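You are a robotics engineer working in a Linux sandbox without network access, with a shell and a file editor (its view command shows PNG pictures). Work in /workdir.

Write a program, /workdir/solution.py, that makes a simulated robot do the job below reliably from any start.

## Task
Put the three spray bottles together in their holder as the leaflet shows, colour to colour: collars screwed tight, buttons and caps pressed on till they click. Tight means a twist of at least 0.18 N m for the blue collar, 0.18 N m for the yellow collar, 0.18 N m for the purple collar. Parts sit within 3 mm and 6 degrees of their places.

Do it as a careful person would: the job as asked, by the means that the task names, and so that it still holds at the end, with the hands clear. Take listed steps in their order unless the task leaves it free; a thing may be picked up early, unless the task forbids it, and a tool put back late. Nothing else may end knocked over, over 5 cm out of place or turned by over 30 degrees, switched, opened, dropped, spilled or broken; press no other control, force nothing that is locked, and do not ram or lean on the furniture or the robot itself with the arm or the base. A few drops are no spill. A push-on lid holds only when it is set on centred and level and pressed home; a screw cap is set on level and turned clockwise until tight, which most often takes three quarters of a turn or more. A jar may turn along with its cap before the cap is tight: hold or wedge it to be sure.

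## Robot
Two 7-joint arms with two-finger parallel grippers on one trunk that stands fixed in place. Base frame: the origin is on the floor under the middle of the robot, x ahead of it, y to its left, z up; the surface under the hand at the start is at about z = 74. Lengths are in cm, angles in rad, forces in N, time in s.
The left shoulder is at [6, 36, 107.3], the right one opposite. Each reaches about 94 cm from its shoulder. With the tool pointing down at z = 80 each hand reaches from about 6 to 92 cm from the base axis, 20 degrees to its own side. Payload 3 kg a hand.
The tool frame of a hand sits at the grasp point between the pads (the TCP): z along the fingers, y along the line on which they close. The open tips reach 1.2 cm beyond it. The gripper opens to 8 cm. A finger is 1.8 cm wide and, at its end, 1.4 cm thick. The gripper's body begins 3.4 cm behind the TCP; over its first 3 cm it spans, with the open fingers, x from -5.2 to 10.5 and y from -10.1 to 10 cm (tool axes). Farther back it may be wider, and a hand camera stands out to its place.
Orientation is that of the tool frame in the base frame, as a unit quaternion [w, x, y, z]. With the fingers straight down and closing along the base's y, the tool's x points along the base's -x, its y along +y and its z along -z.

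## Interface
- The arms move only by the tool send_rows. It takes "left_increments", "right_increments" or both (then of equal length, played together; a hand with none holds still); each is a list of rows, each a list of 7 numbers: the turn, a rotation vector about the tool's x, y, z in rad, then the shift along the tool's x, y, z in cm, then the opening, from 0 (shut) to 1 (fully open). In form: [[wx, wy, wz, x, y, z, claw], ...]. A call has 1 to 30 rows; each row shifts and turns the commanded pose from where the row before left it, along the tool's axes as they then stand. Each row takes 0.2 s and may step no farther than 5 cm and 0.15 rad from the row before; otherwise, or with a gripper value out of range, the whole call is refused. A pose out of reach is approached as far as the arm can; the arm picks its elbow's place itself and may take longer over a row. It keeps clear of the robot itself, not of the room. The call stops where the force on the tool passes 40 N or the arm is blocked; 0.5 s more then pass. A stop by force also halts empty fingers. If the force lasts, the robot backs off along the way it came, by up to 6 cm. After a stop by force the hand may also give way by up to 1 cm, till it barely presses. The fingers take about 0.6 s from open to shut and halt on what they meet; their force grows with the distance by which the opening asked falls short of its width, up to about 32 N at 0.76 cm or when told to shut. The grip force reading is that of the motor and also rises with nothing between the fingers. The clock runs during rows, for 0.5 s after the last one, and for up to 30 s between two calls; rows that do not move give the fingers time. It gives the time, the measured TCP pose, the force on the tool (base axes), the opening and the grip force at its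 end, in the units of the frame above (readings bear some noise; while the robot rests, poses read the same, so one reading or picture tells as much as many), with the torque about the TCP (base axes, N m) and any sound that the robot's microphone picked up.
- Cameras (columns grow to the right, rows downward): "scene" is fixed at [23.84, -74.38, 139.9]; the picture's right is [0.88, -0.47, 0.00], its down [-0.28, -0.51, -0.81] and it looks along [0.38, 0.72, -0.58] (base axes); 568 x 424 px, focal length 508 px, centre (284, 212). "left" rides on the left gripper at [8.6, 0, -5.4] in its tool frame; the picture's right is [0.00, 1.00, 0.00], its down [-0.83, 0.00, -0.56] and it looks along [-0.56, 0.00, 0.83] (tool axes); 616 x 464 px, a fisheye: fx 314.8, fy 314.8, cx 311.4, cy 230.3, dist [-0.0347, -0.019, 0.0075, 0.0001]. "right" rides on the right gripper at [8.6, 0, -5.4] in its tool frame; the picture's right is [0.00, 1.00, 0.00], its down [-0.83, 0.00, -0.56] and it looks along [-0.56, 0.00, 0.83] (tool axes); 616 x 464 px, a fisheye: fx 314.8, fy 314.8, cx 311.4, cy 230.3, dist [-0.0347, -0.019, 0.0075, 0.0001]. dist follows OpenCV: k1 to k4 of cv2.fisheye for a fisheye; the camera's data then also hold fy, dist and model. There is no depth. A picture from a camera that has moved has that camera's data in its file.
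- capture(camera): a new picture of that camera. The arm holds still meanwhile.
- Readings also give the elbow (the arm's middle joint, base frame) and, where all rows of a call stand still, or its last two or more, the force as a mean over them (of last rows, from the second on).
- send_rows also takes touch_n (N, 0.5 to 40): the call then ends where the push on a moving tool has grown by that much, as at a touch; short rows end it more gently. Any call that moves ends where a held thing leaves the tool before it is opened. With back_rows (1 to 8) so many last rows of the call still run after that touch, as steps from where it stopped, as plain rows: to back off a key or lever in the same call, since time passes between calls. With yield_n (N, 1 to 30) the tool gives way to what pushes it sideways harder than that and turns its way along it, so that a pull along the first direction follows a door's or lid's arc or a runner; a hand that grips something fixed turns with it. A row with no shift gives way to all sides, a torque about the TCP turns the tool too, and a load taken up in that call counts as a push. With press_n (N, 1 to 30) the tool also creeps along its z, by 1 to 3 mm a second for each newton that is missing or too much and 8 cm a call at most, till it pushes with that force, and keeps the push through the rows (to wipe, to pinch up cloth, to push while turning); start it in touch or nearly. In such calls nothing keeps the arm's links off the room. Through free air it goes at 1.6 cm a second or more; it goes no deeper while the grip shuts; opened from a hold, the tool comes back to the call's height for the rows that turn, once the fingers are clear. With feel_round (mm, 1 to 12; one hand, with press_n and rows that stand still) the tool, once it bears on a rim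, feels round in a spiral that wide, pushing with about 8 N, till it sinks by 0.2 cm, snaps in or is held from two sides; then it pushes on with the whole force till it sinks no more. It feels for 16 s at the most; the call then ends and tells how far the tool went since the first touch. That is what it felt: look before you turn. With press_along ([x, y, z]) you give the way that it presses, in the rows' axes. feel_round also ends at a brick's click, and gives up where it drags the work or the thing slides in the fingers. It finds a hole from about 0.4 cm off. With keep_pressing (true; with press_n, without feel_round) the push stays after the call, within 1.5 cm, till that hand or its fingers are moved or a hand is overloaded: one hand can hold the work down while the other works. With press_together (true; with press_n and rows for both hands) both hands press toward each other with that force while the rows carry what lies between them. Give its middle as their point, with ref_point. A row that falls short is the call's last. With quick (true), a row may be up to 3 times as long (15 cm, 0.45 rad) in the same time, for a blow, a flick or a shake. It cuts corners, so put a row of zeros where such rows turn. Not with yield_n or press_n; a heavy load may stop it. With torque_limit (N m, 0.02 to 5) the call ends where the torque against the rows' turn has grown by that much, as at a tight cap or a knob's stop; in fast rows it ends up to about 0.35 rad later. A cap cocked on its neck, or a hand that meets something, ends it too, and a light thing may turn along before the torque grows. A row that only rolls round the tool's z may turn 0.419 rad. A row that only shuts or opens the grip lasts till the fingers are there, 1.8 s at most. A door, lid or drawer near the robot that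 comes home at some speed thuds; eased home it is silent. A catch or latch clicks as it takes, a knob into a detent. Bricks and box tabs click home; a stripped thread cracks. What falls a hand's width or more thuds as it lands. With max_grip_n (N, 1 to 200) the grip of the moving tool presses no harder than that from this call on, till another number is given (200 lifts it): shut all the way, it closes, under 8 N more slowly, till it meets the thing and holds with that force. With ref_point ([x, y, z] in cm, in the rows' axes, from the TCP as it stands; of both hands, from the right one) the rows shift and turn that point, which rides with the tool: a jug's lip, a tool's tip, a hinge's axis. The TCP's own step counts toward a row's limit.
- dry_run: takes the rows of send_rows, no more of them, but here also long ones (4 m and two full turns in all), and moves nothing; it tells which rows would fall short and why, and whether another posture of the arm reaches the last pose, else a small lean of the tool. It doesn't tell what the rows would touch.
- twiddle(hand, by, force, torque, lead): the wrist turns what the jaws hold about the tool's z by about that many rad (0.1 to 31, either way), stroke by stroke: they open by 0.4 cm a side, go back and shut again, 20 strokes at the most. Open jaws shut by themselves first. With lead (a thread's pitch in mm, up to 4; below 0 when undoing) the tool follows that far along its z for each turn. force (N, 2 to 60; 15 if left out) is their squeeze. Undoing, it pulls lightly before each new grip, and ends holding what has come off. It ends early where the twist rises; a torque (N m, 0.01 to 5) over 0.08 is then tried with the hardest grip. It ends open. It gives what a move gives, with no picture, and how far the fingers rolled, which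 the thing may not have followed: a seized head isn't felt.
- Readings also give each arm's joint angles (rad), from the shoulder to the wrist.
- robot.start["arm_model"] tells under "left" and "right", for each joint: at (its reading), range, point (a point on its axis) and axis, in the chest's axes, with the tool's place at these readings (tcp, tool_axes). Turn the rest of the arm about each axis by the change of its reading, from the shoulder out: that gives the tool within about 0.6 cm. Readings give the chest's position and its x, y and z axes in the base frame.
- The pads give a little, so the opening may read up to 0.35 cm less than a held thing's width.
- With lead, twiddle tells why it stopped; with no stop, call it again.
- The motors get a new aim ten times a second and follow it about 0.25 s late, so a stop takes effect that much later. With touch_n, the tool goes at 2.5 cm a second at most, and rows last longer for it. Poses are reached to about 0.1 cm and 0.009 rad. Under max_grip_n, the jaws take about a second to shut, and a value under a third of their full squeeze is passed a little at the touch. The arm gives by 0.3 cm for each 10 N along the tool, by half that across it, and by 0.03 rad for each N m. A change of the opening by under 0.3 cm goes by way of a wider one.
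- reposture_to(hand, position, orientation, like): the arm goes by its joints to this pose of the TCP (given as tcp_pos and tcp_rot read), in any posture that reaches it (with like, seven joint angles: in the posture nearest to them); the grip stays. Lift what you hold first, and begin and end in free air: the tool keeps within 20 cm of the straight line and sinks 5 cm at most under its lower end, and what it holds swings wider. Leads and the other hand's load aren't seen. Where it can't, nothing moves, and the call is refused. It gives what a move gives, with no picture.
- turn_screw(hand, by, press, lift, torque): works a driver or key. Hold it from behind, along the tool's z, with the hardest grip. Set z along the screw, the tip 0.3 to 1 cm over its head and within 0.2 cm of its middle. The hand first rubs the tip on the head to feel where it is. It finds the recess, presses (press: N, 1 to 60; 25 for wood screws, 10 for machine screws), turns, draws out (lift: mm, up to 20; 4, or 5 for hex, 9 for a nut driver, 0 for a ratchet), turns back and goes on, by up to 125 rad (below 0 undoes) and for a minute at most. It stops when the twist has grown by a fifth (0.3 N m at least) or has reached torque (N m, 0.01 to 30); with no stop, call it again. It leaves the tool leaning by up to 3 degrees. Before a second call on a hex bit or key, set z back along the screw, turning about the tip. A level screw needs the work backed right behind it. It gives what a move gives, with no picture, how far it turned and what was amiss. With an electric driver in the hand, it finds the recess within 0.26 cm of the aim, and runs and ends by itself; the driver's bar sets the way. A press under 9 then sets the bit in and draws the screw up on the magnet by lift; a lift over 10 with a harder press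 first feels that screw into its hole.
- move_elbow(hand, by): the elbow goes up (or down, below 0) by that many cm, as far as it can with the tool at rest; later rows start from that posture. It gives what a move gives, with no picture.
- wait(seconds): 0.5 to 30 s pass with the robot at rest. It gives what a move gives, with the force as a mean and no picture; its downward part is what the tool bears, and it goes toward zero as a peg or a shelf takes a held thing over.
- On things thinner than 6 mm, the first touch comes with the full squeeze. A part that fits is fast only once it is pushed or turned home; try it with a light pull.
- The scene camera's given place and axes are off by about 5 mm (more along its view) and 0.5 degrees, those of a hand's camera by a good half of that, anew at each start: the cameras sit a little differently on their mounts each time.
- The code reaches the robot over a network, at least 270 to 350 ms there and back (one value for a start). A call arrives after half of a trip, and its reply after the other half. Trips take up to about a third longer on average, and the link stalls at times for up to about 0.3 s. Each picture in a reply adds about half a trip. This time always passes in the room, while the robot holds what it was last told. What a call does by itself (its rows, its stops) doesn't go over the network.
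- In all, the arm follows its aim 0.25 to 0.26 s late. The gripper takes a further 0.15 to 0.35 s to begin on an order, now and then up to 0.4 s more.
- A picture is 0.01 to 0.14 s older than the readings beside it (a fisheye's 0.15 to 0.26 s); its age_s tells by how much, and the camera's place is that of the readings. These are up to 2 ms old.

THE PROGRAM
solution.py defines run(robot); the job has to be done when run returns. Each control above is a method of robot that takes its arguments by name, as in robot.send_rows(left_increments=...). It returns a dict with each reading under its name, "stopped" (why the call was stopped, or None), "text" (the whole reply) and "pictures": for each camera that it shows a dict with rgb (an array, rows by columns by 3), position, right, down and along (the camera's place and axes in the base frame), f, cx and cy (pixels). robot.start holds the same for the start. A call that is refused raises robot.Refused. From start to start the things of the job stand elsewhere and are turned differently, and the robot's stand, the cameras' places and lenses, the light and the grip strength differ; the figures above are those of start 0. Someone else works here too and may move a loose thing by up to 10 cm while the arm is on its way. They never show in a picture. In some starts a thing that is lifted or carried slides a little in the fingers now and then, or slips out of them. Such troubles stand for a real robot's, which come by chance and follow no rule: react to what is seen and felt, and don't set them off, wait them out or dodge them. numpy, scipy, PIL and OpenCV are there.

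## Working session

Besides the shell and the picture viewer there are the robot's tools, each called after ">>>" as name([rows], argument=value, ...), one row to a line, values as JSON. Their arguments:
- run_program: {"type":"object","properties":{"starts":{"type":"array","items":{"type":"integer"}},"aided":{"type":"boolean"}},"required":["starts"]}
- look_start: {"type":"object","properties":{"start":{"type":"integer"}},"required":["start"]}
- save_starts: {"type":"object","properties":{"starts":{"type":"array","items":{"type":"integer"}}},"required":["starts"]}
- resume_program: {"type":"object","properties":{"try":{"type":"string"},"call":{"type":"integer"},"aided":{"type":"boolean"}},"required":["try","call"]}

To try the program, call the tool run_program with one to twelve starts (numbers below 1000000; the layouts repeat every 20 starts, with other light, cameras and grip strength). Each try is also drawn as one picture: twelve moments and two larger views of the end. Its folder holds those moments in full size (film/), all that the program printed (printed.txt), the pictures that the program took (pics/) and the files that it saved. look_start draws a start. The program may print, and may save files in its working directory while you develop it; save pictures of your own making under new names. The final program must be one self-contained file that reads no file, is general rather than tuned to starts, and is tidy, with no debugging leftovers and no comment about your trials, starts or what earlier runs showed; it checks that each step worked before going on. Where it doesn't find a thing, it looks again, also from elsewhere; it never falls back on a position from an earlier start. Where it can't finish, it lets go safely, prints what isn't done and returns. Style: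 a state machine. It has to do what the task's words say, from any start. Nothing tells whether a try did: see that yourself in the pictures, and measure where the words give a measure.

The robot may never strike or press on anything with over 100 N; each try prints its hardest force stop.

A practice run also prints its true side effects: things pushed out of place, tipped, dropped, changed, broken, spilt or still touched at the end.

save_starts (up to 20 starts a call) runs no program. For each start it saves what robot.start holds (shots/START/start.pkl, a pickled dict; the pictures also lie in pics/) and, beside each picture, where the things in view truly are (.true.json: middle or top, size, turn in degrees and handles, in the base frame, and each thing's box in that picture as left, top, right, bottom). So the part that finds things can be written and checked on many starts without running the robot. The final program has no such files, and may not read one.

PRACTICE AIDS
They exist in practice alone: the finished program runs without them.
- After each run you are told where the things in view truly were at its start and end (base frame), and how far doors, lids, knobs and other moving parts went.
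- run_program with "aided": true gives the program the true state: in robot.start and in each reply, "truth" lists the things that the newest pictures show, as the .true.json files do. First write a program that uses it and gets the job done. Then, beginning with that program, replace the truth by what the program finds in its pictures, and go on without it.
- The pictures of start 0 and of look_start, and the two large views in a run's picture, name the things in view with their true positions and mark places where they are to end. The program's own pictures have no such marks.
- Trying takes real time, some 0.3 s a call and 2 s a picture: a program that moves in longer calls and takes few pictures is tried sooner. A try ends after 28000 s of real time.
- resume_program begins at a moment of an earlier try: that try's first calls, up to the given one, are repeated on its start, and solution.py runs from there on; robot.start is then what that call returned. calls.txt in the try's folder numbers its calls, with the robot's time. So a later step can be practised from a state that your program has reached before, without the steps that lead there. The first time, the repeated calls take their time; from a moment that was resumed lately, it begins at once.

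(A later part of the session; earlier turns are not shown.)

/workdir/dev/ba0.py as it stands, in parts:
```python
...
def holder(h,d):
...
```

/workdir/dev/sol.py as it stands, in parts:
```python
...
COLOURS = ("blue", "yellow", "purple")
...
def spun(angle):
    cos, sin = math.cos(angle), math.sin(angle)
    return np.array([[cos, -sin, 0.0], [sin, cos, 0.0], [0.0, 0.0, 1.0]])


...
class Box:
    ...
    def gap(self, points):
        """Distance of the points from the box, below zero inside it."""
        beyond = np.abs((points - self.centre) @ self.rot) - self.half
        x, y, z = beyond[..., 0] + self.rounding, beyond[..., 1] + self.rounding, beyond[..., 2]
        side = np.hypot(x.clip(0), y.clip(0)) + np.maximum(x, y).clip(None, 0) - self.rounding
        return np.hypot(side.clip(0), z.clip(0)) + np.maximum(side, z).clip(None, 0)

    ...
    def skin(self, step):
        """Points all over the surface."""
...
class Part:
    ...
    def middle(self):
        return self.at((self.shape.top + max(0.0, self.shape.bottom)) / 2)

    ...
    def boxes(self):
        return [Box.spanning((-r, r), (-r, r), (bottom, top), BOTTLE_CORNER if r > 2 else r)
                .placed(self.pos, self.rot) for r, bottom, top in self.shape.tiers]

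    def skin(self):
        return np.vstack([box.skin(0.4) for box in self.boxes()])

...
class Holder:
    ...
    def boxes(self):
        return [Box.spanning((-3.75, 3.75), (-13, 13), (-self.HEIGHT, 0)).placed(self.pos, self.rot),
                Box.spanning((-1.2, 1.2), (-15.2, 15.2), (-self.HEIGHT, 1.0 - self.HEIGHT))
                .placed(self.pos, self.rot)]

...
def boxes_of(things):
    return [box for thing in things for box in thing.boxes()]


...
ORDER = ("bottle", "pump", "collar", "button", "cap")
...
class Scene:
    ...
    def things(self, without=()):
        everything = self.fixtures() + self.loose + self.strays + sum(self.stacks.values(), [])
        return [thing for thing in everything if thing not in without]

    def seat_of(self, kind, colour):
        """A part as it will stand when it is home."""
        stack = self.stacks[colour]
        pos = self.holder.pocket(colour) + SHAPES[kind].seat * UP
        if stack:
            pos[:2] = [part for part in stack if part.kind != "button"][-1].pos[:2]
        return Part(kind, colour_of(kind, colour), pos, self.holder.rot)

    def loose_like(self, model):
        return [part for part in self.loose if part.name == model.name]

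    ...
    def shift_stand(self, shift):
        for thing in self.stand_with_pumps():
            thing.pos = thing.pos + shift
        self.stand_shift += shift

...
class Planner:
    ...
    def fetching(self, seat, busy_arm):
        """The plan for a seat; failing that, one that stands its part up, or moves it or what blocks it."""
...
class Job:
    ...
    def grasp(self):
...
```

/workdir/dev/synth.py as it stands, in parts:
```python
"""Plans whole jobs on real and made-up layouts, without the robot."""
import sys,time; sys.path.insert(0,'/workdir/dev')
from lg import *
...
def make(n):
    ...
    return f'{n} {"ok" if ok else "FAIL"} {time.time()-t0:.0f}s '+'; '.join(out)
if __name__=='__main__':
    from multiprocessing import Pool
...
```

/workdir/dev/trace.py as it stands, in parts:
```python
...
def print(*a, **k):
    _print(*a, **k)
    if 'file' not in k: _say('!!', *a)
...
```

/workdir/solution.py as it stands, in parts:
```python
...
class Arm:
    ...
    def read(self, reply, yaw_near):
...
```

>>> run_program(starts=[400,401,402,403,404,405,406,407,408,409])

```text
start 400: the program ran to its end; ended at 1021 s after 428 calls; force stops 0; side effects: none; picture: runs/047_start400/film.png
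truly, at the start (base frame, cm): blue bottle middle [52.2, 20.0, 78.6], turned 66.0 degrees; spray pump middle [71.9, -32.8, 80.9], turned -73.0 degrees; yellow bottle middle [58.6, 29.8, 78.6], turned 132.0 degrees; spray pump middle [73.6, -38.1, 80.9], turned -73.0 degrees; purple bottle middle [43.8, 25.2, 78.6], turned 65.0 degrees; spray pump middle [75.2, -43.3, 80.9], turned -73.0 degrees; blue collar middle [70.6, -2.6, 75.1], turned 99.0 degrees; spray button middle [64.0, -32.3, 74.7], turned 20.0 degrees; blue cap middle [50.4, -30.2, 75.8], turned -54.0 degrees; yellow collar middle [64.8, 4.1, 75.1], turned -8.0 degrees; spray button middle [63.1, -27.4, 74.7], turned -64.0 degrees; yellow cap middle [67.8, -12.7, 75.8], turned 120.0 degrees; purple collar middle [43.1, 3.7, 75.1], turned 144.0 degrees; spray button middle [43.8, -11.8, 74.7], turned 168.0 degrees; purple cap middle [78.6, -22.8, 75.8], turned -3.0 degrees; pump stand middle [73.6, -38.1, 78.8], turned -73.0 degrees
truly, at the end (base frame, cm): blue bottle middle [58.8, 1.5, 79.4], turned -1.0 degrees; yellow bottle middle [58.9, -7.0, 79.4], turned 0.0 degrees; spray pump middle [58.8, 1.5, 81.2], turned -46.0 degrees; purple bottle middle [58.9, -15.6, 79.4], turned 90.0 degrees; blue collar middle [58.8, 1.5, 83.9], turned 6.0 degrees; blue cap middle [58.8, 1.5, 86.4], turned -31.0 degrees; yellow collar middle [58.9, -7.0, 83.9], turned 111.0 degrees; yellow cap middle [58.9, -7.0, 86.4], turned 7.0 degrees; purple collar middle [58.9, -15.6, 83.9], turned -139.0 degrees; spray button middle [58.8, 1.5, 86.6], turned -102.0 degrees; purple cap middle [58.9, -15.6, 86.4], turned 15.0 degrees; dryer arm middle [43.1, 60.4, 75.9], turned -90.0 degrees; dryer arm middle [47.9,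 60.4, 75.9], turned -90.0 degrees; dryer arm middle [52.7, 60.4, 75.9], turned -90.0 degrees; arm rest middle [50.3, 60.0, 75.2], turned -90.0 degrees; dryer arm middle [57.5, 60.4, 75.9], turned -90.0 degrees
all three bottles are put together

start 401: the program ran to its end; ended at 921 s after 397 calls; force stops 0; side effects: none; picture: runs/047_start401/film.png
truly, at the start (base frame, cm): blue bottle middle [55.6, -8.8, 78.6], turned 0.0 degrees; spray pump middle [41.7, -34.7, 80.9], turned -72.0 degrees; yellow bottle middle [36.7, 4.8, 78.6], turned -111.0 degrees; spray pump middle [43.5, -39.9, 80.9], turned -72.0 degrees; purple bottle middle [49.2, 19.4, 78.6], turned -157.0 degrees; spray pump middle [45.2, -45.2, 80.9], turned -72.0 degrees; blue collar middle [56.2, 4.5, 75.1], turned 23.0 degrees; spray button middle [60.1, -35.5, 74.7], turned 35.0 degrees; blue cap middle [29.7, -31.0, 75.8], turned -148.0 degrees; yellow collar middle [37.5, 35.7, 75.1], turned -18.0 degrees; spray button middle [32.1, -24.8, 74.7], turned 11.0 degrees; yellow cap middle [31.4, -15.1, 75.8], turned -158.0 degrees; purple collar middle [41.0, 22.1, 75.1], turned 137.0 degrees; spray button middle [52.9, -23.5, 74.7], turned -12.0 degrees; purple cap middle [27.5, 1.0, 75.8], turned 120.0 degrees; spray leaflet middle [73.4, -10.6, 87.3], turned -86.0 degrees
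truly, at the end (base frame, cm): blue bottle middle [43.8, 1.5, 79.4], turned 89.0 degrees; yellow bottle middle [43.9, -7.1, 79.4], turned -90.0 degrees; spray pump middle [43.8, -15.5, 81.2], turned -37.0 degrees; purple bottle middle [43.8, -15.5, 79.4], turned 179.0 degrees; spray pump middle [43.8, -7.1, 81.2], turned -33.0 degrees; blue collar middle [43.8, 1.5, 83.9], turned 86.0 degrees; blue cap middle [43.8, 1.5, 86.4], turned -121.0 degrees; yellow collar middle [43.9, -7.1, 83.9], turned -78.0 degrees; spray button middle [43.8, -15.5, 86.6], turned -23.0 degrees; yellow cap middle [43.9, -7.1, 86.4], turned -158.0 degrees; purple collar middle [43.8, -15.5, 83.9], turned 91.0 degrees; spray button middle [43.8, -7.1, 86.6], turned 23.0 degrees; purple cap middle [43.8, -15.5, 86.4], turned 7.0 degrees; pump stand middle [43.5, -40.0, 78.8], turned -72.0 degrees
all three bottles are put together

start 402: the program ran to its end; ended at 1023 s after 453 calls; force stops 0; side effects: none; picture: runs/047_start402/film.png
truly, at the start (base frame, cm): blue bottle middle [56.2, -7.6, 78.6], turned -38.0 degrees; spray pump middle [49.6, -30.7, 80.9], turned -85.0 degrees; yellow bottle middle [53.0, 22.0, 78.6], turned -30.0 degrees; spray pump middle [50.1, -36.2, 80.9], turned -85.0 degrees; purple bottle middle [44.1, 37.8, 78.6], turned -112.0 degrees; spray pump middle [50.5, -41.7, 80.9], turned -85.0 degrees; blue collar middle [53.1, 4.5, 75.1], turned 175.0 degrees; spray button middle [37.3, -24.8, 74.7], turned 58.0 degrees; blue cap middle [37.0, -16.6, 75.8], turned -148.0 degrees; yellow collar middle [30.0, 5.3, 75.1], turned -20.0 degrees; spray button middle [30.8, -33.6, 74.7], turned -126.0 degrees; yellow cap middle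 [34.4, -39.9, 75.8], turned 168.0 degrees; purple collar middle [64.6, 21.0, 75.1], turned 128.0 degrees; spray button middle [53.2, -21.1, 74.7], turned -123.0 degrees; purple cap middle [35.1, -7.0, 75.8], turned 90.0 degrees; pump stand middle [50.1, -36.2, 78.8], turned -85.0 degrees
truly, at the end (base frame, cm): blue bottle middle [43.8, 1.5, 79.4], turned -90.0 degrees; yellow bottle middle [43.8, -6.9, 79.4], turned -90.0 degrees; spray pump middle [43.8, -6.9, 81.2], turned -59.0 degrees; purple bottle middle [43.8, -15.5, 79.4], turned 179.0 degrees; spray pump middle [43.8, -15.5, 81.2], turned -46.0 degrees; blue collar middle [43.8, 1.5, 83.9], turned -120.0 degrees; blue cap middle [43.8, 1.5, 86.4], turned 177.0 degrees; yellow collar middle [43.8, -6.9, 83.9], turned -35.0 degrees; spray button middle [43.9, -6.9, 86.6], turned -118.0 degrees; yellow cap middle [43.8, -6.9, 86.4], turned -152.0 degrees; purple collar middle [43.8, -15.5, 83.9], turned 77.0 degrees; spray button middle [43.8, -15.5, 86.6], turned -94.0 degrees; purple cap middle [43.8, -15.5, 86.4], turned 135.0 degrees; pump stand middle [50.3, -39.6, 78.8], turned -86.0 degrees
grasp: the button was not between the fingers
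all three bottles are put together

start 403: the program ran to its end; ended at 935 s after 406 calls; force stops 0; side effects: none; picture: runs/047_start403/film.png
truly, at the start (base frame, cm): blue bottle middle [51.7, -7.2, 78.6], turned 50.0 degrees; spray pump middle [49.4, -31.3, 80.9], turned -77.0 degrees; yellow bottle middle [59.1, -20.3, 78.6], turned 39.0 degrees; spray pump middle [50.6, -36.6, 80.9], turned -77.0 degrees; purple bottle middle [38.9, 10.4, 78.6], turned 85.0 degrees; spray pump middle [51.8, -42.0, 80.9], turned -77.0 degrees; blue collar middle [35.9, -13.2, 75.1], turned -55.0 degrees; spray button middle [25.1, -52.6, 74.7], turned -174.0 degrees; blue cap middle [61.3, -30.2, 75.8], turned 43.0 degrees; yellow collar middle [31.5, 1.6, 75.1], turned 40.0 degrees; spray button middle [54.0, -48.9, 74.7], turned 29.0 degrees; yellow cap middle [32.9, -51.3, 75.8], turned -46.0 degrees; purple collar middle [27.3, 11.2, 75.1], turned 134.0 degrees; spray button middle [39.7, -43.2, 74.7], turned 8.0 degrees; purple cap middle [38.4, -28.3, 75.8], turned -38.0 degrees; pump stand middle [50.6, -36.6, 78.8], turned -77.0 degrees
truly, at the end (base frame, cm): blue bottle middle [43.8, -3.6, 79.4], turned 89.0 degrees; yellow bottle middle [43.8, -12.0, 79.4], turned 90.0 degrees; spray pump middle [43.8, -20.5, 81.2], turned -64.0 degrees; purple bottle middle [43.8, -20.5, 79.4], turned 90.0 degrees; spray pump middle [43.8, -12.0, 81.2], turned -45.0 degrees; blue collar middle [43.8, -3.6, 83.9], turned -115.0 degrees; blue cap middle [43.8, -3.6, 86.4], turned -51.0 degrees; yellow collar middle [43.8, -12.0, 83.9], turned 24.0 degrees; yellow cap middle [43.8, -12.0, 86.4], turned 53.0 degrees; purple collar middle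 [43.8, -20.5, 83.9], turned -102.0 degrees; spray button middle [43.8, -3.5, 86.6], turned 64.0 degrees; purple cap middle [43.8, -20.5, 86.4], turned -38.0 degrees; blue sock peg middle [51.4, 53.7, 78.8], turned -90.0 degrees; blue sock peg middle [51.4, 49.1, 78.8], turned -90.0 degrees; dryer arm middle [42.5, 55.4, 75.9], turned -90.0 degrees; dryer arm middle [37.7, 55.4, 75.9], turned -90.0 degrees
all three bottles are put together

start 404: the program ran to its end; ended at 1197 s after 483 calls; force stops 0; side effects: none; picture: runs/047_start404/film.png
truly, at the start (base frame, cm): blue bottle middle [55.8, 20.2, 78.6], turned -17.0 degrees; spray pump middle [70.0, -37.1, 80.9], turned -89.0 degrees; yellow bottle middle [60.0, 7.0, 78.6], turned -109.0 degrees; spray pump middle [70.1, -42.6, 80.9], turned -89.0 degrees; purple bottle middle [42.8, 28.5, 78.6], turned 20.0 degrees; spray pump middle [70.1, -48.1, 80.9], turned -89.0 degrees; blue collar middle [37.5, 15.2, 75.1], turned 61.0 degrees; spray button middle [60.9, -7.0, 74.7], turned 105.0 degrees; blue cap middle [41.8, -27.1, 75.8], turned 41.0 degrees; yellow collar middle [65.6, 33.4, 75.1], turned -139.0 degrees; spray button middle [36.5, -26.7, 74.7], turned -18.0 degrees; yellow cap middle [50.0, -41.9, 75.8], turned 0.0 degrees; purple collar middle [71.5, -2.8, 75.1], turned 30.0 degrees; spray button middle [38.5, -9.9, 74.7], turned 89.0 degrees; purple cap middle [50.6, -50.1, 75.8], turned 128.0 degrees; pump stand middle [70.1, -42.6, 78.8], turned -89.0 degrees
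truly, at the end (base frame, cm): blue bottle middle [53.8, -3.5, 79.4], turned -90.0 degrees; spray pump middle [53.9, -12.0, 81.2], turned -67.0 degrees; yellow bottle middle [53.8, -12.0, 79.4], turned -1.0 degrees; spray pump middle [53.8, -3.5, 81.2], turned -55.0 degrees; purple bottle middle [53.8, -20.6, 79.4], turned 0.0 degrees; spray pump middle [53.7, -20.6, 81.2], turned -57.0 degrees; blue collar middle [53.8, -3.5, 83.9], turned -52.0 degrees; spray button middle [53.7, -20.6, 86.6], turned -48.0 degrees; blue cap middle [53.8, -3.5, 86.4], turned 52.0 degrees; yellow collar middle [53.8, -12.0, 83.9], turned 165.0 degrees; spray button middle [53.9, -12.0, 86.6], turned -153.0 degrees; yellow cap middle [53.8, -12.0, 86.4], turned 33.0 degrees; purple collar middle [53.8, -20.6, 83.9], turned 14.0 degrees; spray button middle [53.8, -3.5, 86.6], turned -10.0 degrees; purple cap middle [53.8, -20.6, 86.4], turned -143.0 degrees; dryer arm middle [42.9, 55.4, 75.9], turned -90.0 degrees
carry: the yellow bottle has left the fingers
approach: the button is not where it was seen
all three bottles are put together

start 405: the program ran to its end; ended at 922 s after 402 calls; force stops 0; side effects: none; picture: runs/047_start405/film.png
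truly, at the start (base frame, cm): blue bottle middle [35.4, -2.3, 78.6], turned -90.0 degrees; spray pump middle [48.2, -36.3, 80.9], turned -56.0 degrees; yellow bottle middle [42.1, -17.8, 78.6], turned 116.0 degrees; spray pump middle [51.2, -40.9, 80.9], turned -56.0 degrees; purple bottle middle [52.1, 17.6, 78.6], turned -138.0 degrees; spray pump middle [54.3, -45.5, 80.9], turned -56.0 degrees; blue collar middle [36.0, 11.0, 75.1], turned -68.0 degrees; spray button middle [66.0, -17.4, 74.7], turned 29.0 degrees; blue cap middle [36.2, -16.3, 75.8], turned -84.0 degrees; yellow collar middle [53.4, 10.1, 75.1], turned 92.0 degrees; spray button middle [36.2, -25.1, 74.7], turned -39.0 degrees; yellow cap middle [32.1, -42.3, 75.8], turned 107.0 degrees; purple collar middle [43.9, 17.6, 75.1], turned 43.0 degrees; spray button middle [60.9, -16.3, 74.7], turned 3.0 degrees; purple cap middle [61.0, -10.5, 75.8], turned -107.0 degrees; pump stand middle [51.2, -40.9, 78.8], turned -56.0 degrees
truly, at the end (base frame, cm): blue bottle middle [48.8, -3.5, 79.4], turned -1.0 degrees; spray pump middle [48.8, -20.5, 81.2], turned -71.0 degrees; yellow bottle middle [48.9, -11.9, 79.4], turned 90.0 degrees; spray pump middle [48.7, -3.4, 81.2], turned -37.0 degrees; purple bottle middle [48.8, -20.6, 79.4], turned -180.0 degrees; spray pump middle [48.9, -12.0, 81.2], turned -26.0 degrees; blue collar middle [48.8, -3.5, 83.9], turned -82.0 degrees; spray button middle [48.7, -3.4, 86.6], turned 73.0 degrees; blue cap middle [48.8, -3.5, 86.4], turned -73.0 degrees; yellow collar middle [48.9, -11.9, 83.9], turned 80.0 degrees; spray button middle [48.8, -20.5, 86.6], turned -49.0 degrees; yellow cap middle [48.9, -11.9, 86.4], turned 130.0 degrees; purple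 collar middle [48.8, -20.6, 83.9], turned 9.0 degrees; spray button middle [48.8, -12.0, 86.6], turned 3.0 degrees; purple cap middle [48.8, -20.6, 86.4], turned -107.0 degrees; dryer arm middle [42.7, 55.5, 75.9], turned -90.0 degrees
carry: the pump has left the fingers
all three bottles are put together

start 406: the program ran to its end; ended at 934 s after 387 calls; force stops 0; side effects: none; picture: runs/047_start406/film.png
truly, at the start (base frame, cm): blue bottle middle [63.4, 25.9, 78.6], turned 50.0 degrees; spray pump middle [54.6, -39.0, 80.9], turned -87.0 degrees; yellow bottle middle [64.0, -20.9, 78.6], turned 110.0 degrees; spray pump middle [54.9, -44.5, 80.9], turned -87.0 degrees; purple bottle middle [39.8, 19.1, 78.6], turned -17.0 degrees; spray pump middle [55.2, -50.0, 80.9], turned -87.0 degrees; blue collar middle [64.0, -7.5, 75.1], turned -112.0 degrees; spray button middle [47.8, -12.7, 74.7], turned 177.0 degrees; blue cap middle [45.7, -43.3, 75.8], turned 171.0 degrees; yellow collar middle [41.3, -3.1, 75.1], turned -65.0 degrees; spray button middle [59.3, -10.2, 74.7], turned 86.0 degrees; yellow cap middle [42.9, -25.4, 75.8], turned -77.0 degrees; purple collar middle [38.3, -11.0, 75.1], turned 166.0 degrees; spray button middle [60.4, -30.6, 74.7], turned -72.0 degrees; purple cap middle [62.8, -35.4, 75.8], turned 166.0 degrees; pump stand middle [54.9, -44.5, 78.8], turned -87.0 degrees
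truly, at the end (base frame, cm): blue bottle middle [53.8, -3.5, 79.4], turned -1.0 degrees; spray pump middle [53.8, -3.5, 81.2], turned -59.0 degrees; yellow bottle middle [53.8, -12.0, 79.4], turned 179.0 degrees; spray pump middle [53.8, -20.5, 81.2], turned -58.0 degrees; purple bottle middle [53.8, -20.5, 79.4], turned -2.0 degrees; spray pump middle [53.9, -12.0, 81.2], turned -46.0 degrees; blue collar middle [53.8, -3.5, 83.9], turned 132.0 degrees; spray button middle [53.9, -12.0, 86.6], turned 132.0 degrees; blue cap middle [53.8, -3.5, 86.4], turned -148.0 degrees; yellow collar middle [53.8, -12.0, 83.9], turned -91.0 degrees; spray button middle [53.8, -20.5, 86.6], turned 97.0 degrees; yellow cap middle [53.8, -12.0, 86.4], turned -66.0 degrees; purple collar middle [53.8, -20.5, 83.9], turned 26.0 degrees; spray button middle [53.8, -3.5, 86.6], turned -109.0 degrees; purple cap middle [53.8, -20.5, 86.4], turned 174.0 degrees; pump stand middle [54.9, -44.5, 78.8], turned -87.0 degrees
all three bottles are put together

start 407: the program ran to its end; ended at 1005 s after 440 calls; force stops 0; side effects: none; picture: runs/047_start407/film.png
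truly, at the start (base frame, cm): blue bottle middle [58.4, 17.3, 78.6], turned -176.0 degrees; spray pump middle [61.0, -34.8, 80.9], turned -88.0 degrees; yellow bottle middle [47.2, 9.7, 78.6], turned 9.0 degrees; spray pump middle [61.1, -40.3, 80.9], turned -88.0 degrees; purple bottle middle [59.3, -8.3, 78.6], turned 172.0 degrees; spray pump middle [61.3, -45.8, 80.9], turned -88.0 degrees; blue collar middle [30.5, -16.0, 75.1], turned -163.0 degrees; spray button middle [53.4, -14.8, 74.7], turned 115.0 degrees; blue cap middle [32.7, -23.7, 75.8], turned -132.0 degrees; yellow collar middle [27.5, -7.6, 75.1], turned 80.0 degrees; spray button middle [38.4, -18.6, 74.7], turned 124.0 degrees; yellow cap middle [44.6, -31.7, 75.8], turned 162.0 degrees; purple collar middle [33.1, 1.8, 75.1], turned 13.0 degrees; spray button middle [68.0, -47.7, 74.7], turned -81.0 degrees; purple cap middle [39.6, -44.4, 75.8], turned 151.0 degrees; pump stand middle [61.1, -40.3, 78.8], turned -88.0 degrees
truly, at the end (base frame, cm): blue bottle middle [43.9, -3.5, 79.4], turned 90.0 degrees; spray pump middle [43.8, -11.9, 81.2], turned -59.0 degrees; yellow bottle middle [43.8, -12.0, 79.4], turned -1.0 degrees; purple bottle middle [43.8, -20.5, 79.4], turned 180.0 degrees; spray pump middle [43.8, -20.5, 81.2], turned -57.0 degrees; blue collar middle [43.9, -3.5, 83.9], turned -174.0 degrees; spray button middle [43.8, -11.9, 86.6], turned -166.0 degrees; blue cap middle [43.9, -3.5, 86.4], turned -109.0 degrees; yellow collar middle [43.8, -12.0, 83.9], turned 153.0 degrees; spray button middle [43.8, -3.5, 86.6], turned 60.0 degrees; yellow cap middle [43.8, -12.0, 86.4], turned 161.0 degrees; purple collar middle [43.8, -20.5, 83.9], turned -1.0 degrees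; purple cap middle [43.8, -20.5, 86.4], turned -176.0 degrees; blue sock peg middle [51.4, 53.7, 78.8], turned -90.0 degrees; blue sock peg middle [51.4, 49.1, 78.8], turned -90.0 degrees; yellow sock peg middle [51.4, 58.3, 78.8], turned -90.0 degrees
all three bottles are put together

start 408: the program ran to its end; ended at 961 s after 389 calls; force stops 0; side effects: none; picture: runs/047_start408/film.png
truly, at the start (base frame, cm): blue bottle middle [59.3, -8.1, 78.6], turned 99.0 degrees; spray pump middle [52.5, -24.4, 80.9], turned -112.0 degrees; yellow bottle middle [60.0, 5.2, 78.6], turned 129.0 degrees; spray pump middle [50.4, -29.5, 80.9], turned -112.0 degrees; purple bottle middle [47.8, 25.9, 78.6], turned 10.0 degrees; spray pump middle [48.4, -34.7, 80.9], turned -112.0 degrees; blue collar middle [37.1, -4.6, 75.1], turned -63.0 degrees; spray button middle [37.4, -30.3, 74.7], turned -37.0 degrees; blue cap middle [39.2, -38.1, 75.8], turned -23.0 degrees; yellow collar middle [29.2, -5.1, 75.1], turned -166.0 degrees; spray button middle [57.9, -14.9, 74.7], turned -24.0 degrees; yellow cap middle [29.7, -39.4, 75.8], turned 123.0 degrees; purple collar middle [33.3, 5.2, 75.1], turned -110.0 degrees; spray button middle [38.5, -21.2, 74.7], turned -163.0 degrees; purple cap middle [38.9, -13.3, 75.8], turned -101.0 degrees; pump stand middle [50.4, -29.5, 78.8], turned -112.0 degrees
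truly, at the end (base frame, cm): blue bottle middle [48.9, 6.5, 79.4], turned -180.0 degrees; yellow bottle middle [48.9, -1.9, 79.4], turned 90.0 degrees; purple bottle middle [48.8, -10.5, 79.4], turned -91.0 degrees; blue collar middle [48.9, 6.5, 83.9], turned 4.0 degrees; spray button middle [48.9, -10.5, 86.6], turned 31.0 degrees; blue cap middle [48.9, 6.5, 86.4], turned -114.0 degrees; yellow collar middle [48.9, -1.9, 83.9], turned 136.0 degrees; spray button middle [48.9, 6.5, 86.6], turned -158.0 degrees; yellow cap middle [48.9, -1.9, 86.4], turned 179.0 degrees; purple collar middle [48.8, -10.5, 83.9], turned 134.0 degrees; spray button middle [48.9, -2.0, 86.6], turned -85.0 degrees; purple cap middle [48.8, -10.5, 86.4], turned -101.0 degrees; blue sock peg middle [56.4, 59.1, 78.8], turned -90.0 degrees; blue sock peg middle [56.4, 63.7, 78.8], turned -90.0 degrees; dryer arm middle [42.7, 65.4, 75.9], turned -90.0 degrees; dryer arm middle [47.5, 65.4, 75.9], turned -90.0 degrees
all three bottles are put together

start 409: the program ran to its end; ended at 905 s after 393 calls; force stops 0; side effects: none; picture: runs/047_start409/film.png
truly, at the start (base frame, cm): blue bottle middle [56.4, 19.5, 78.6], turned 143.0 degrees; spray pump middle [52.6, -23.8, 80.9], turned -65.0 degrees; yellow bottle middle [36.9, 16.7, 78.6], turned 42.0 degrees; spray pump middle [54.9, -28.8, 80.9], turned -65.0 degrees; purple bottle middle [64.0, 32.3, 78.6], turned 170.0 degrees; spray pump middle [57.2, -33.8, 80.9], turned -65.0 degrees; blue collar middle [55.4, 46.7, 75.1], turned 14.0 degrees; spray button middle [34.4, 7.4, 74.7], turned -167.0 degrees; blue cap middle [40.3, -27.9, 75.8], turned -169.0 degrees; yellow collar middle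 [39.9, 27.4, 75.1], turned 0.0 degrees; spray button middle [28.3, 7.4, 74.7], turned -16.0 degrees; yellow cap middle [35.2, -6.8, 75.8], turned -118.0 degrees; purple collar middle [47.7, 26.2, 75.1], turned 26.0 degrees; spray button middle [28.3, -10.9, 74.7], turned -175.0 degrees; purple cap middle [33.5, -15.8, 75.8], turned -38.0 degrees; blue sock peg middle [51.4, 64.1, 78.8], turned -90.0 degrees
truly, at the end (base frame, cm): blue bottle middle [43.8, 11.5, 79.4], turned 90.0 degrees; spray pump middle [43.8, 11.5, 81.2], turned -35.0 degrees; yellow bottle middle [43.8, 3.0, 79.4], turned -2.0 degrees; spray pump middle [43.8, 3.1, 81.2], turned -36.0 degrees; purple bottle middle [43.8, -5.5, 79.4], turned 180.0 degrees; spray pump middle [43.8, -5.5, 81.2], turned -34.0 degrees; blue collar middle [43.8, 11.5, 83.9], turned -41.0 degrees; spray button middle [43.8, 11.5, 86.6], turned 172.0 degrees; blue cap middle [43.8, 11.5, 86.4], turned -127.0 degrees; yellow collar middle [43.8, 3.0, 83.9], turned -37.0 degrees; spray button middle [43.8, 3.1, 86.6], turned -105.0 degrees; yellow cap middle [43.8, 3.0, 86.4], turned -62.0 degrees; purple collar middle [43.8, -5.5, 83.9], turned -13.0 degrees; spray button middle [43.8, -5.5, 86.6], turned 63.0 degrees; purple cap middle [43.8, -5.5, 86.4], turned -38.0 degrees; blue sock peg middle [51.4, 64.1, 78.8], turned -90.0 degrees
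all three bottles are put together
```

```bash
cd /workdir; ls runs/047_start402; head -5 runs/047_start402/calls.txt | cut -c1-250; grep -n "touch_n.\{0,4\}8" runs/047_start402/calls.txt | cut -c1-220 | head -20
```

```text
calls.txt
film
film.png
pics
printed.txt
solution.py
1 0.9 s send_rows
2 4.3 s send_rows
3 5.3 s send_rows
4 7.9 s send_rows
5 8.2 s capture
```

View /workdir/runs/047_start402/film.png

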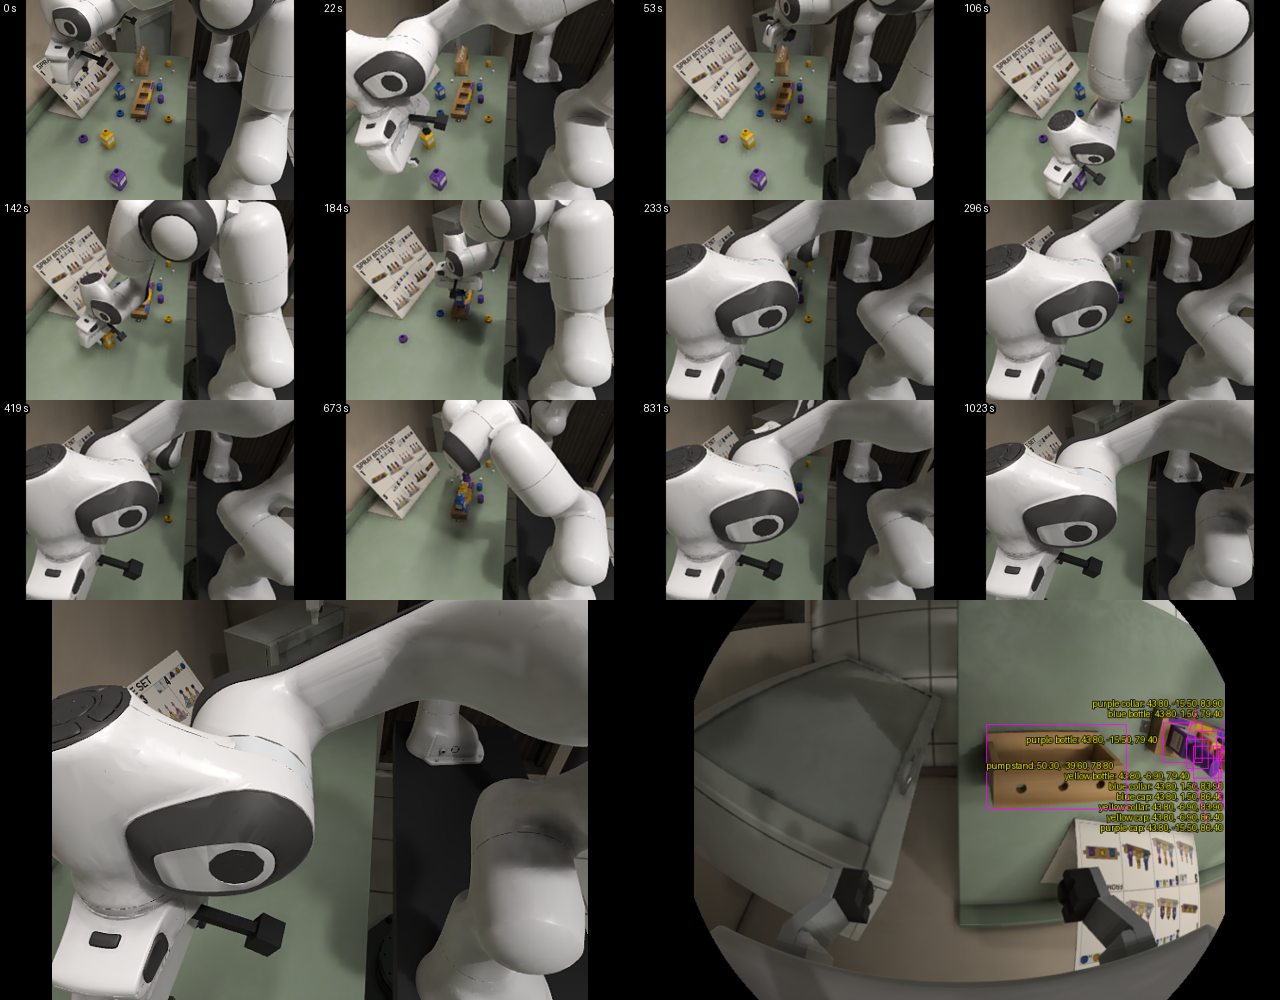

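```bash
cd /workdir/runs/047_start402; awk '$2>690 && $2<900' calls.txt | awk '{printf "%s:%s%s ", $1,$2,substr($4,1,1)} END{print ""}'; ls pics | grep png | tail -48 | tr '\n' ' '; python - <<'E'
import glob,json,numpy as np
from PIL import Image,ImageDraw
fs=sorted(glob.glob('pics/*.png')+glob.glob('pics/*.jpg'))[-36:-12]
ims=[]
for f in fs:
    im=Image.open(f).convert('RGB').rotate(180).resize((308,232)); ImageDraw.Draw(im).text((3,3),f,fill=(255,255,0)); ims.append(np.array(im))
Image.fromarray(np.vstack([np.hstack(ims[i:i+4]) for i in range(0,24,4)])).save('/tmp/a.png')
E
```

```text
280:691.0s 281:691.3c 282:694.0s 283:698.8s 284:704.2s 285:704.5c 286:708.2s 287:709.2s 288:710.8s 289:712.4s 290:714.0s 291:716.2s 292:720.6s 293:720.9c 294:722.0s 295:724.2r 296:727.5s 297:727.8c 298:731.1s 299:731.4c 300:738.6s 301:738.9c 302:742.5s 303:742.8c 304:744.0s 305:747.4s 306:747.7c 307:751.0s 308:751.3c 309:756.4s 310:760.4s 311:760.7c 312:764.3s 313:765.3s 314:766.9s 315:769.1s 316:775.3s 317:776.3s 318:776.6c 319:778.7s 320:779.0c 321:780.3s 322:782.1s 323:783.1s 324:783.4c 325:784.8s 326:787.2s 327:789.2s 328:791.0s 329:793.2s 330:793.5c 331:795.0s 332:795.3c 333:801.3s 334:801.6c 335:805.3s 336:806.3s 337:807.9s 338:809.2s 339:816.0s 340:817.0s 341:817.3c 342:819.4s 343:819.6c 344:821.0s 345:822.6s 346:823.6s 347:823.9c 348:825.5s 349:825.8c 350:827.7s 351:828.0c 352:830.6s 353:832.6s 354:834.6s 355:836.8s 356:837.1c 357:838.6s 358:838.9c 359:846.4s 360:850.0s 361:852.1s 362:856.9s 363:858.5s 364:860.1s 365:862.1s 366:866.0s 367:872.5s 368:872.8c 369:876.5s 370:877.5s 371:879.0s 372:881.1s 373:884.7s 374:885.7s 375:886.0c 376:888.1s 377:888.4c 378:889.7s 379:892.2s 380:894.2s 381:896.2s 382:898.4s 383:898.7c 
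292_left.png 296_left.png 301_left.png 305_left.png 321_left.png 325_right.png 334_right.png 338_right.png 340_right.png 342_right.png 344_right.png 348_right.png 350_right.png 353_right.png 360_right.png 362_right.png 366_right.png 373_right.png 375_right.png 377_right.png 384_right.png 386_right.png 390_right.png 392_right.png 394_right.png 400_right.png 402_right.png 412_left.png 420_left.png 422_left.png 428_left.png 430_left.png 432_left.png 439_left.png 441_left.png 449_left.png 451_left.png 455_right.png 463_right.png 465_right.png 469_right.png 477_right.png 479_right.png 482_right.png 489_right.png 491_right.png 496_right.png 498_right.png 
```

View /tmp/a.png

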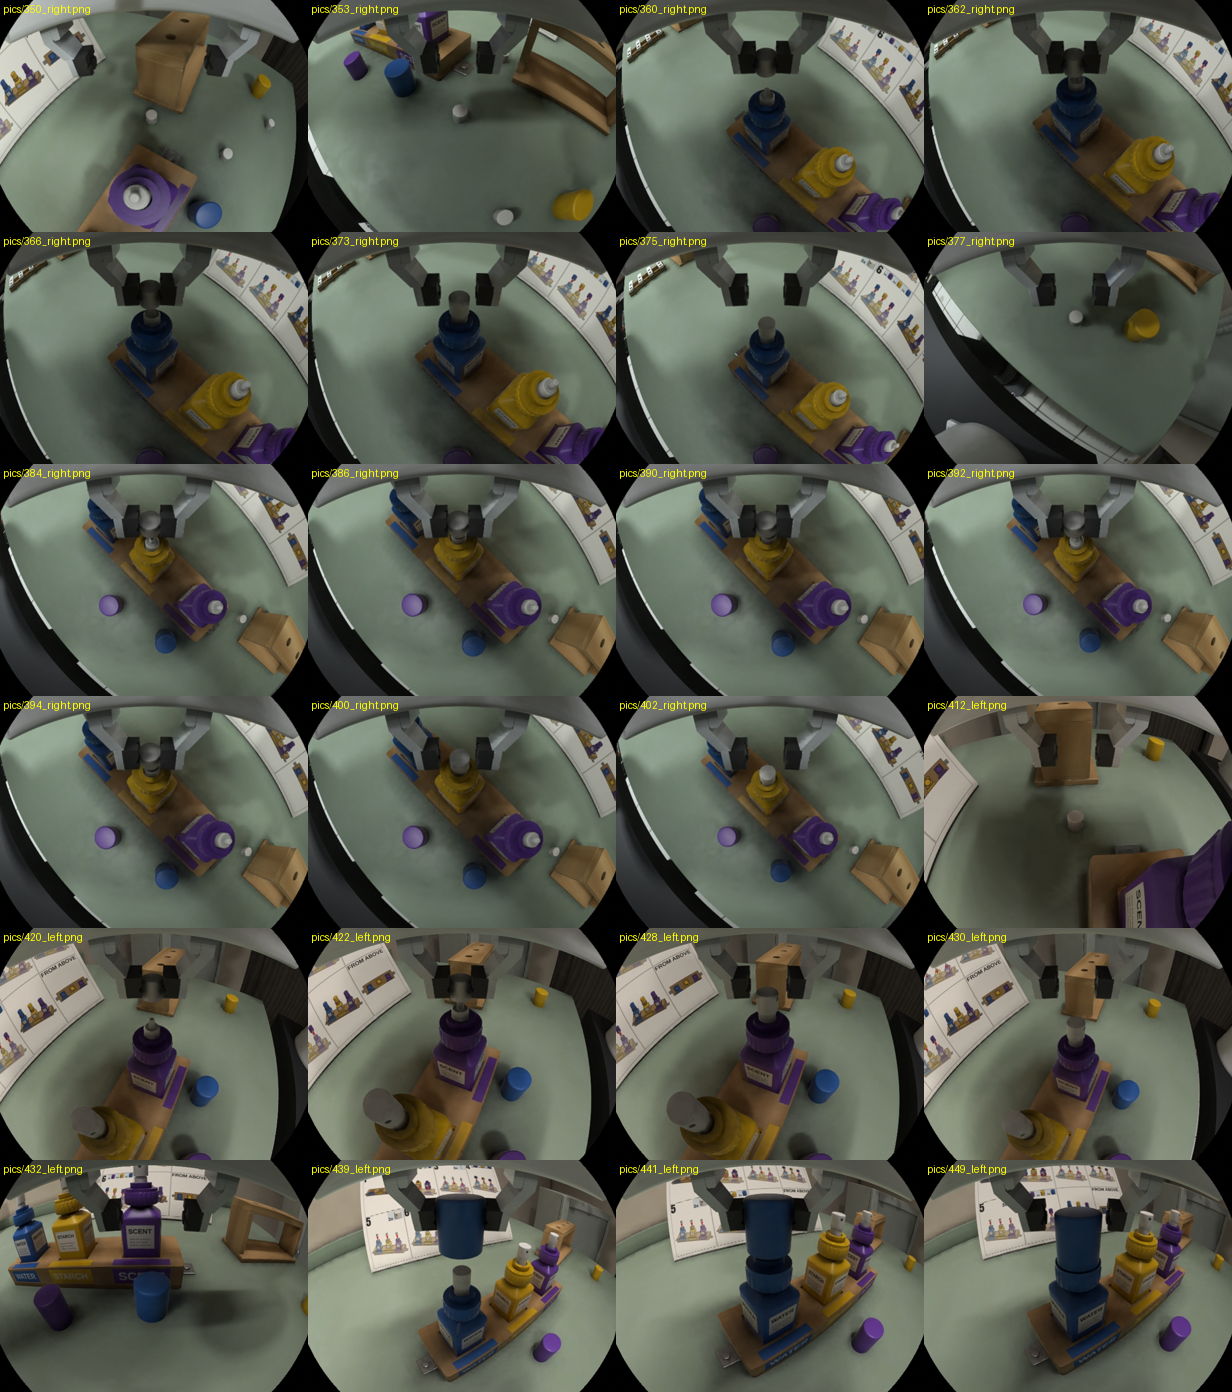

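```bash
cd /workdir; export OMP_NUM_THREADS=1 OPENBLAS_NUM_THREADS=1; cat > dev/t_moved.py <<'E'
import sys; sys.path.insert(0,'/workdir/dev')
from synth import *
def setup(n):
    rng=np.random.default_rng(n); sc,P=make(n%20 if n%2 else 20+n); kind=('button','button','cap','collar','bottle')[n//20%5]
    i=ORDER.index(kind); colour=COLOURS[rng.integers(3)]
    for k,c in [(k,c) for k in ORDER for c in COLOURS][:3*i+COLOURS.index(colour)]:
        s=sc.seat_of(k,c); sc.stacks[c].append(s); like=sc.loose_like(s); sc.loose.remove(like[rng.integers(len(like))])
    seat=sc.seat_of(kind,colour); p=sc.loose_like(seat)[0]; origin=p.pos.copy(); sc.loose=[q for q in sc.loose if q.name!=seat.name]
    for _ in range(500):
        p.pos=origin+rng.uniform(4,10)*spun(rng.uniform(-3.2,3.2))[:,0]
        if min(b.gap(p.skin()).min() for b in boxes_of(sc.things()))>0.5 and p.pos[0]<sc.leaflet.pos[0] and p.pos[0]>sc.front+2: break
    sc.loose.append(p); return sc,P,seat,p
def trial(n):
    sc,P,seat,p=setup(n); out=[]
    for k in range(7):
        pl=P.fetching(seat,None)
        if not pl.arm: out.append('STUCK'); break
        if pl.slid_to: out.append('slide'); sc.shift_stand(pl.slid_to.pos-pl.grasp.pos)
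        elif pl.part is p: out.append('ok'); break
        else: sc.loose.remove(pl.part); out.append('nb')
    return p.kind,' '.join(o for o in out if o!='nb'),f'{n} {p.kind} at {p.middle[:2].round(1)} holder {sc.holder.pos[:2].round(1)} H{sc.holder.boxes()[0].gap(p.middle):.1f} S{sc.stand.boxes()[0].gap(p.middle):.1f} L{sc.leaflet.boxes()[0].gap(p.middle):.1f} {out}'
if __name__=='__main__':
    from multiprocessing import Pool
    C=Counter()
    with Pool(2) as p:
        for k,h,s in p.imap(trial,range(int(sys.argv[1]),int(sys.argv[2]))):
            C[k,h]+=1
            if h!='ok': print(s,flush=True)
    print(sorted(C.items()))
E
timeout 570 python dev/t_moved.py 0 600
```

```text
62 collar at [ 51.7 -24.5] holder [43.8 -7. ] H6.1 S6.2 L12.7 ['slide', 'ok']
139 button at [ 48.2 -17.7] holder [43.8 -2. ] H2.8 S6.5 L19.8 ['nb', 'slide', 'ok']
219 button at [ 53.4 -10.6] holder [43.8 -2. ] H5.9 S6.1 L14.6 ['slide', 'ok']
523 button at [ 44.7 -39.9] holder [ 43.8 -12.1] H14.8 S7.2 L25.3 ['slide', 'ok']
[(('bottle', 'ok'), 120), (('button', 'ok'), 237), (('button', 'slide ok'), 3), (('cap', 'ok'), 120), (('collar', 'ok'), 119), (('collar', 'slide ok'), 1)]
```

```bash
cd /workdir && md5sum solution.py && wc -l solution.py && python3 -c "import ast;ast.parse(open('solution.py').read());print('parses')" && grep -nE "open\(|pickle|truth|imwrite|\.save\(" solution.py | head
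```

```text
dee18de0debdcd1783ce0f47061fd076  solution.py
2199 solution.py
parses
```

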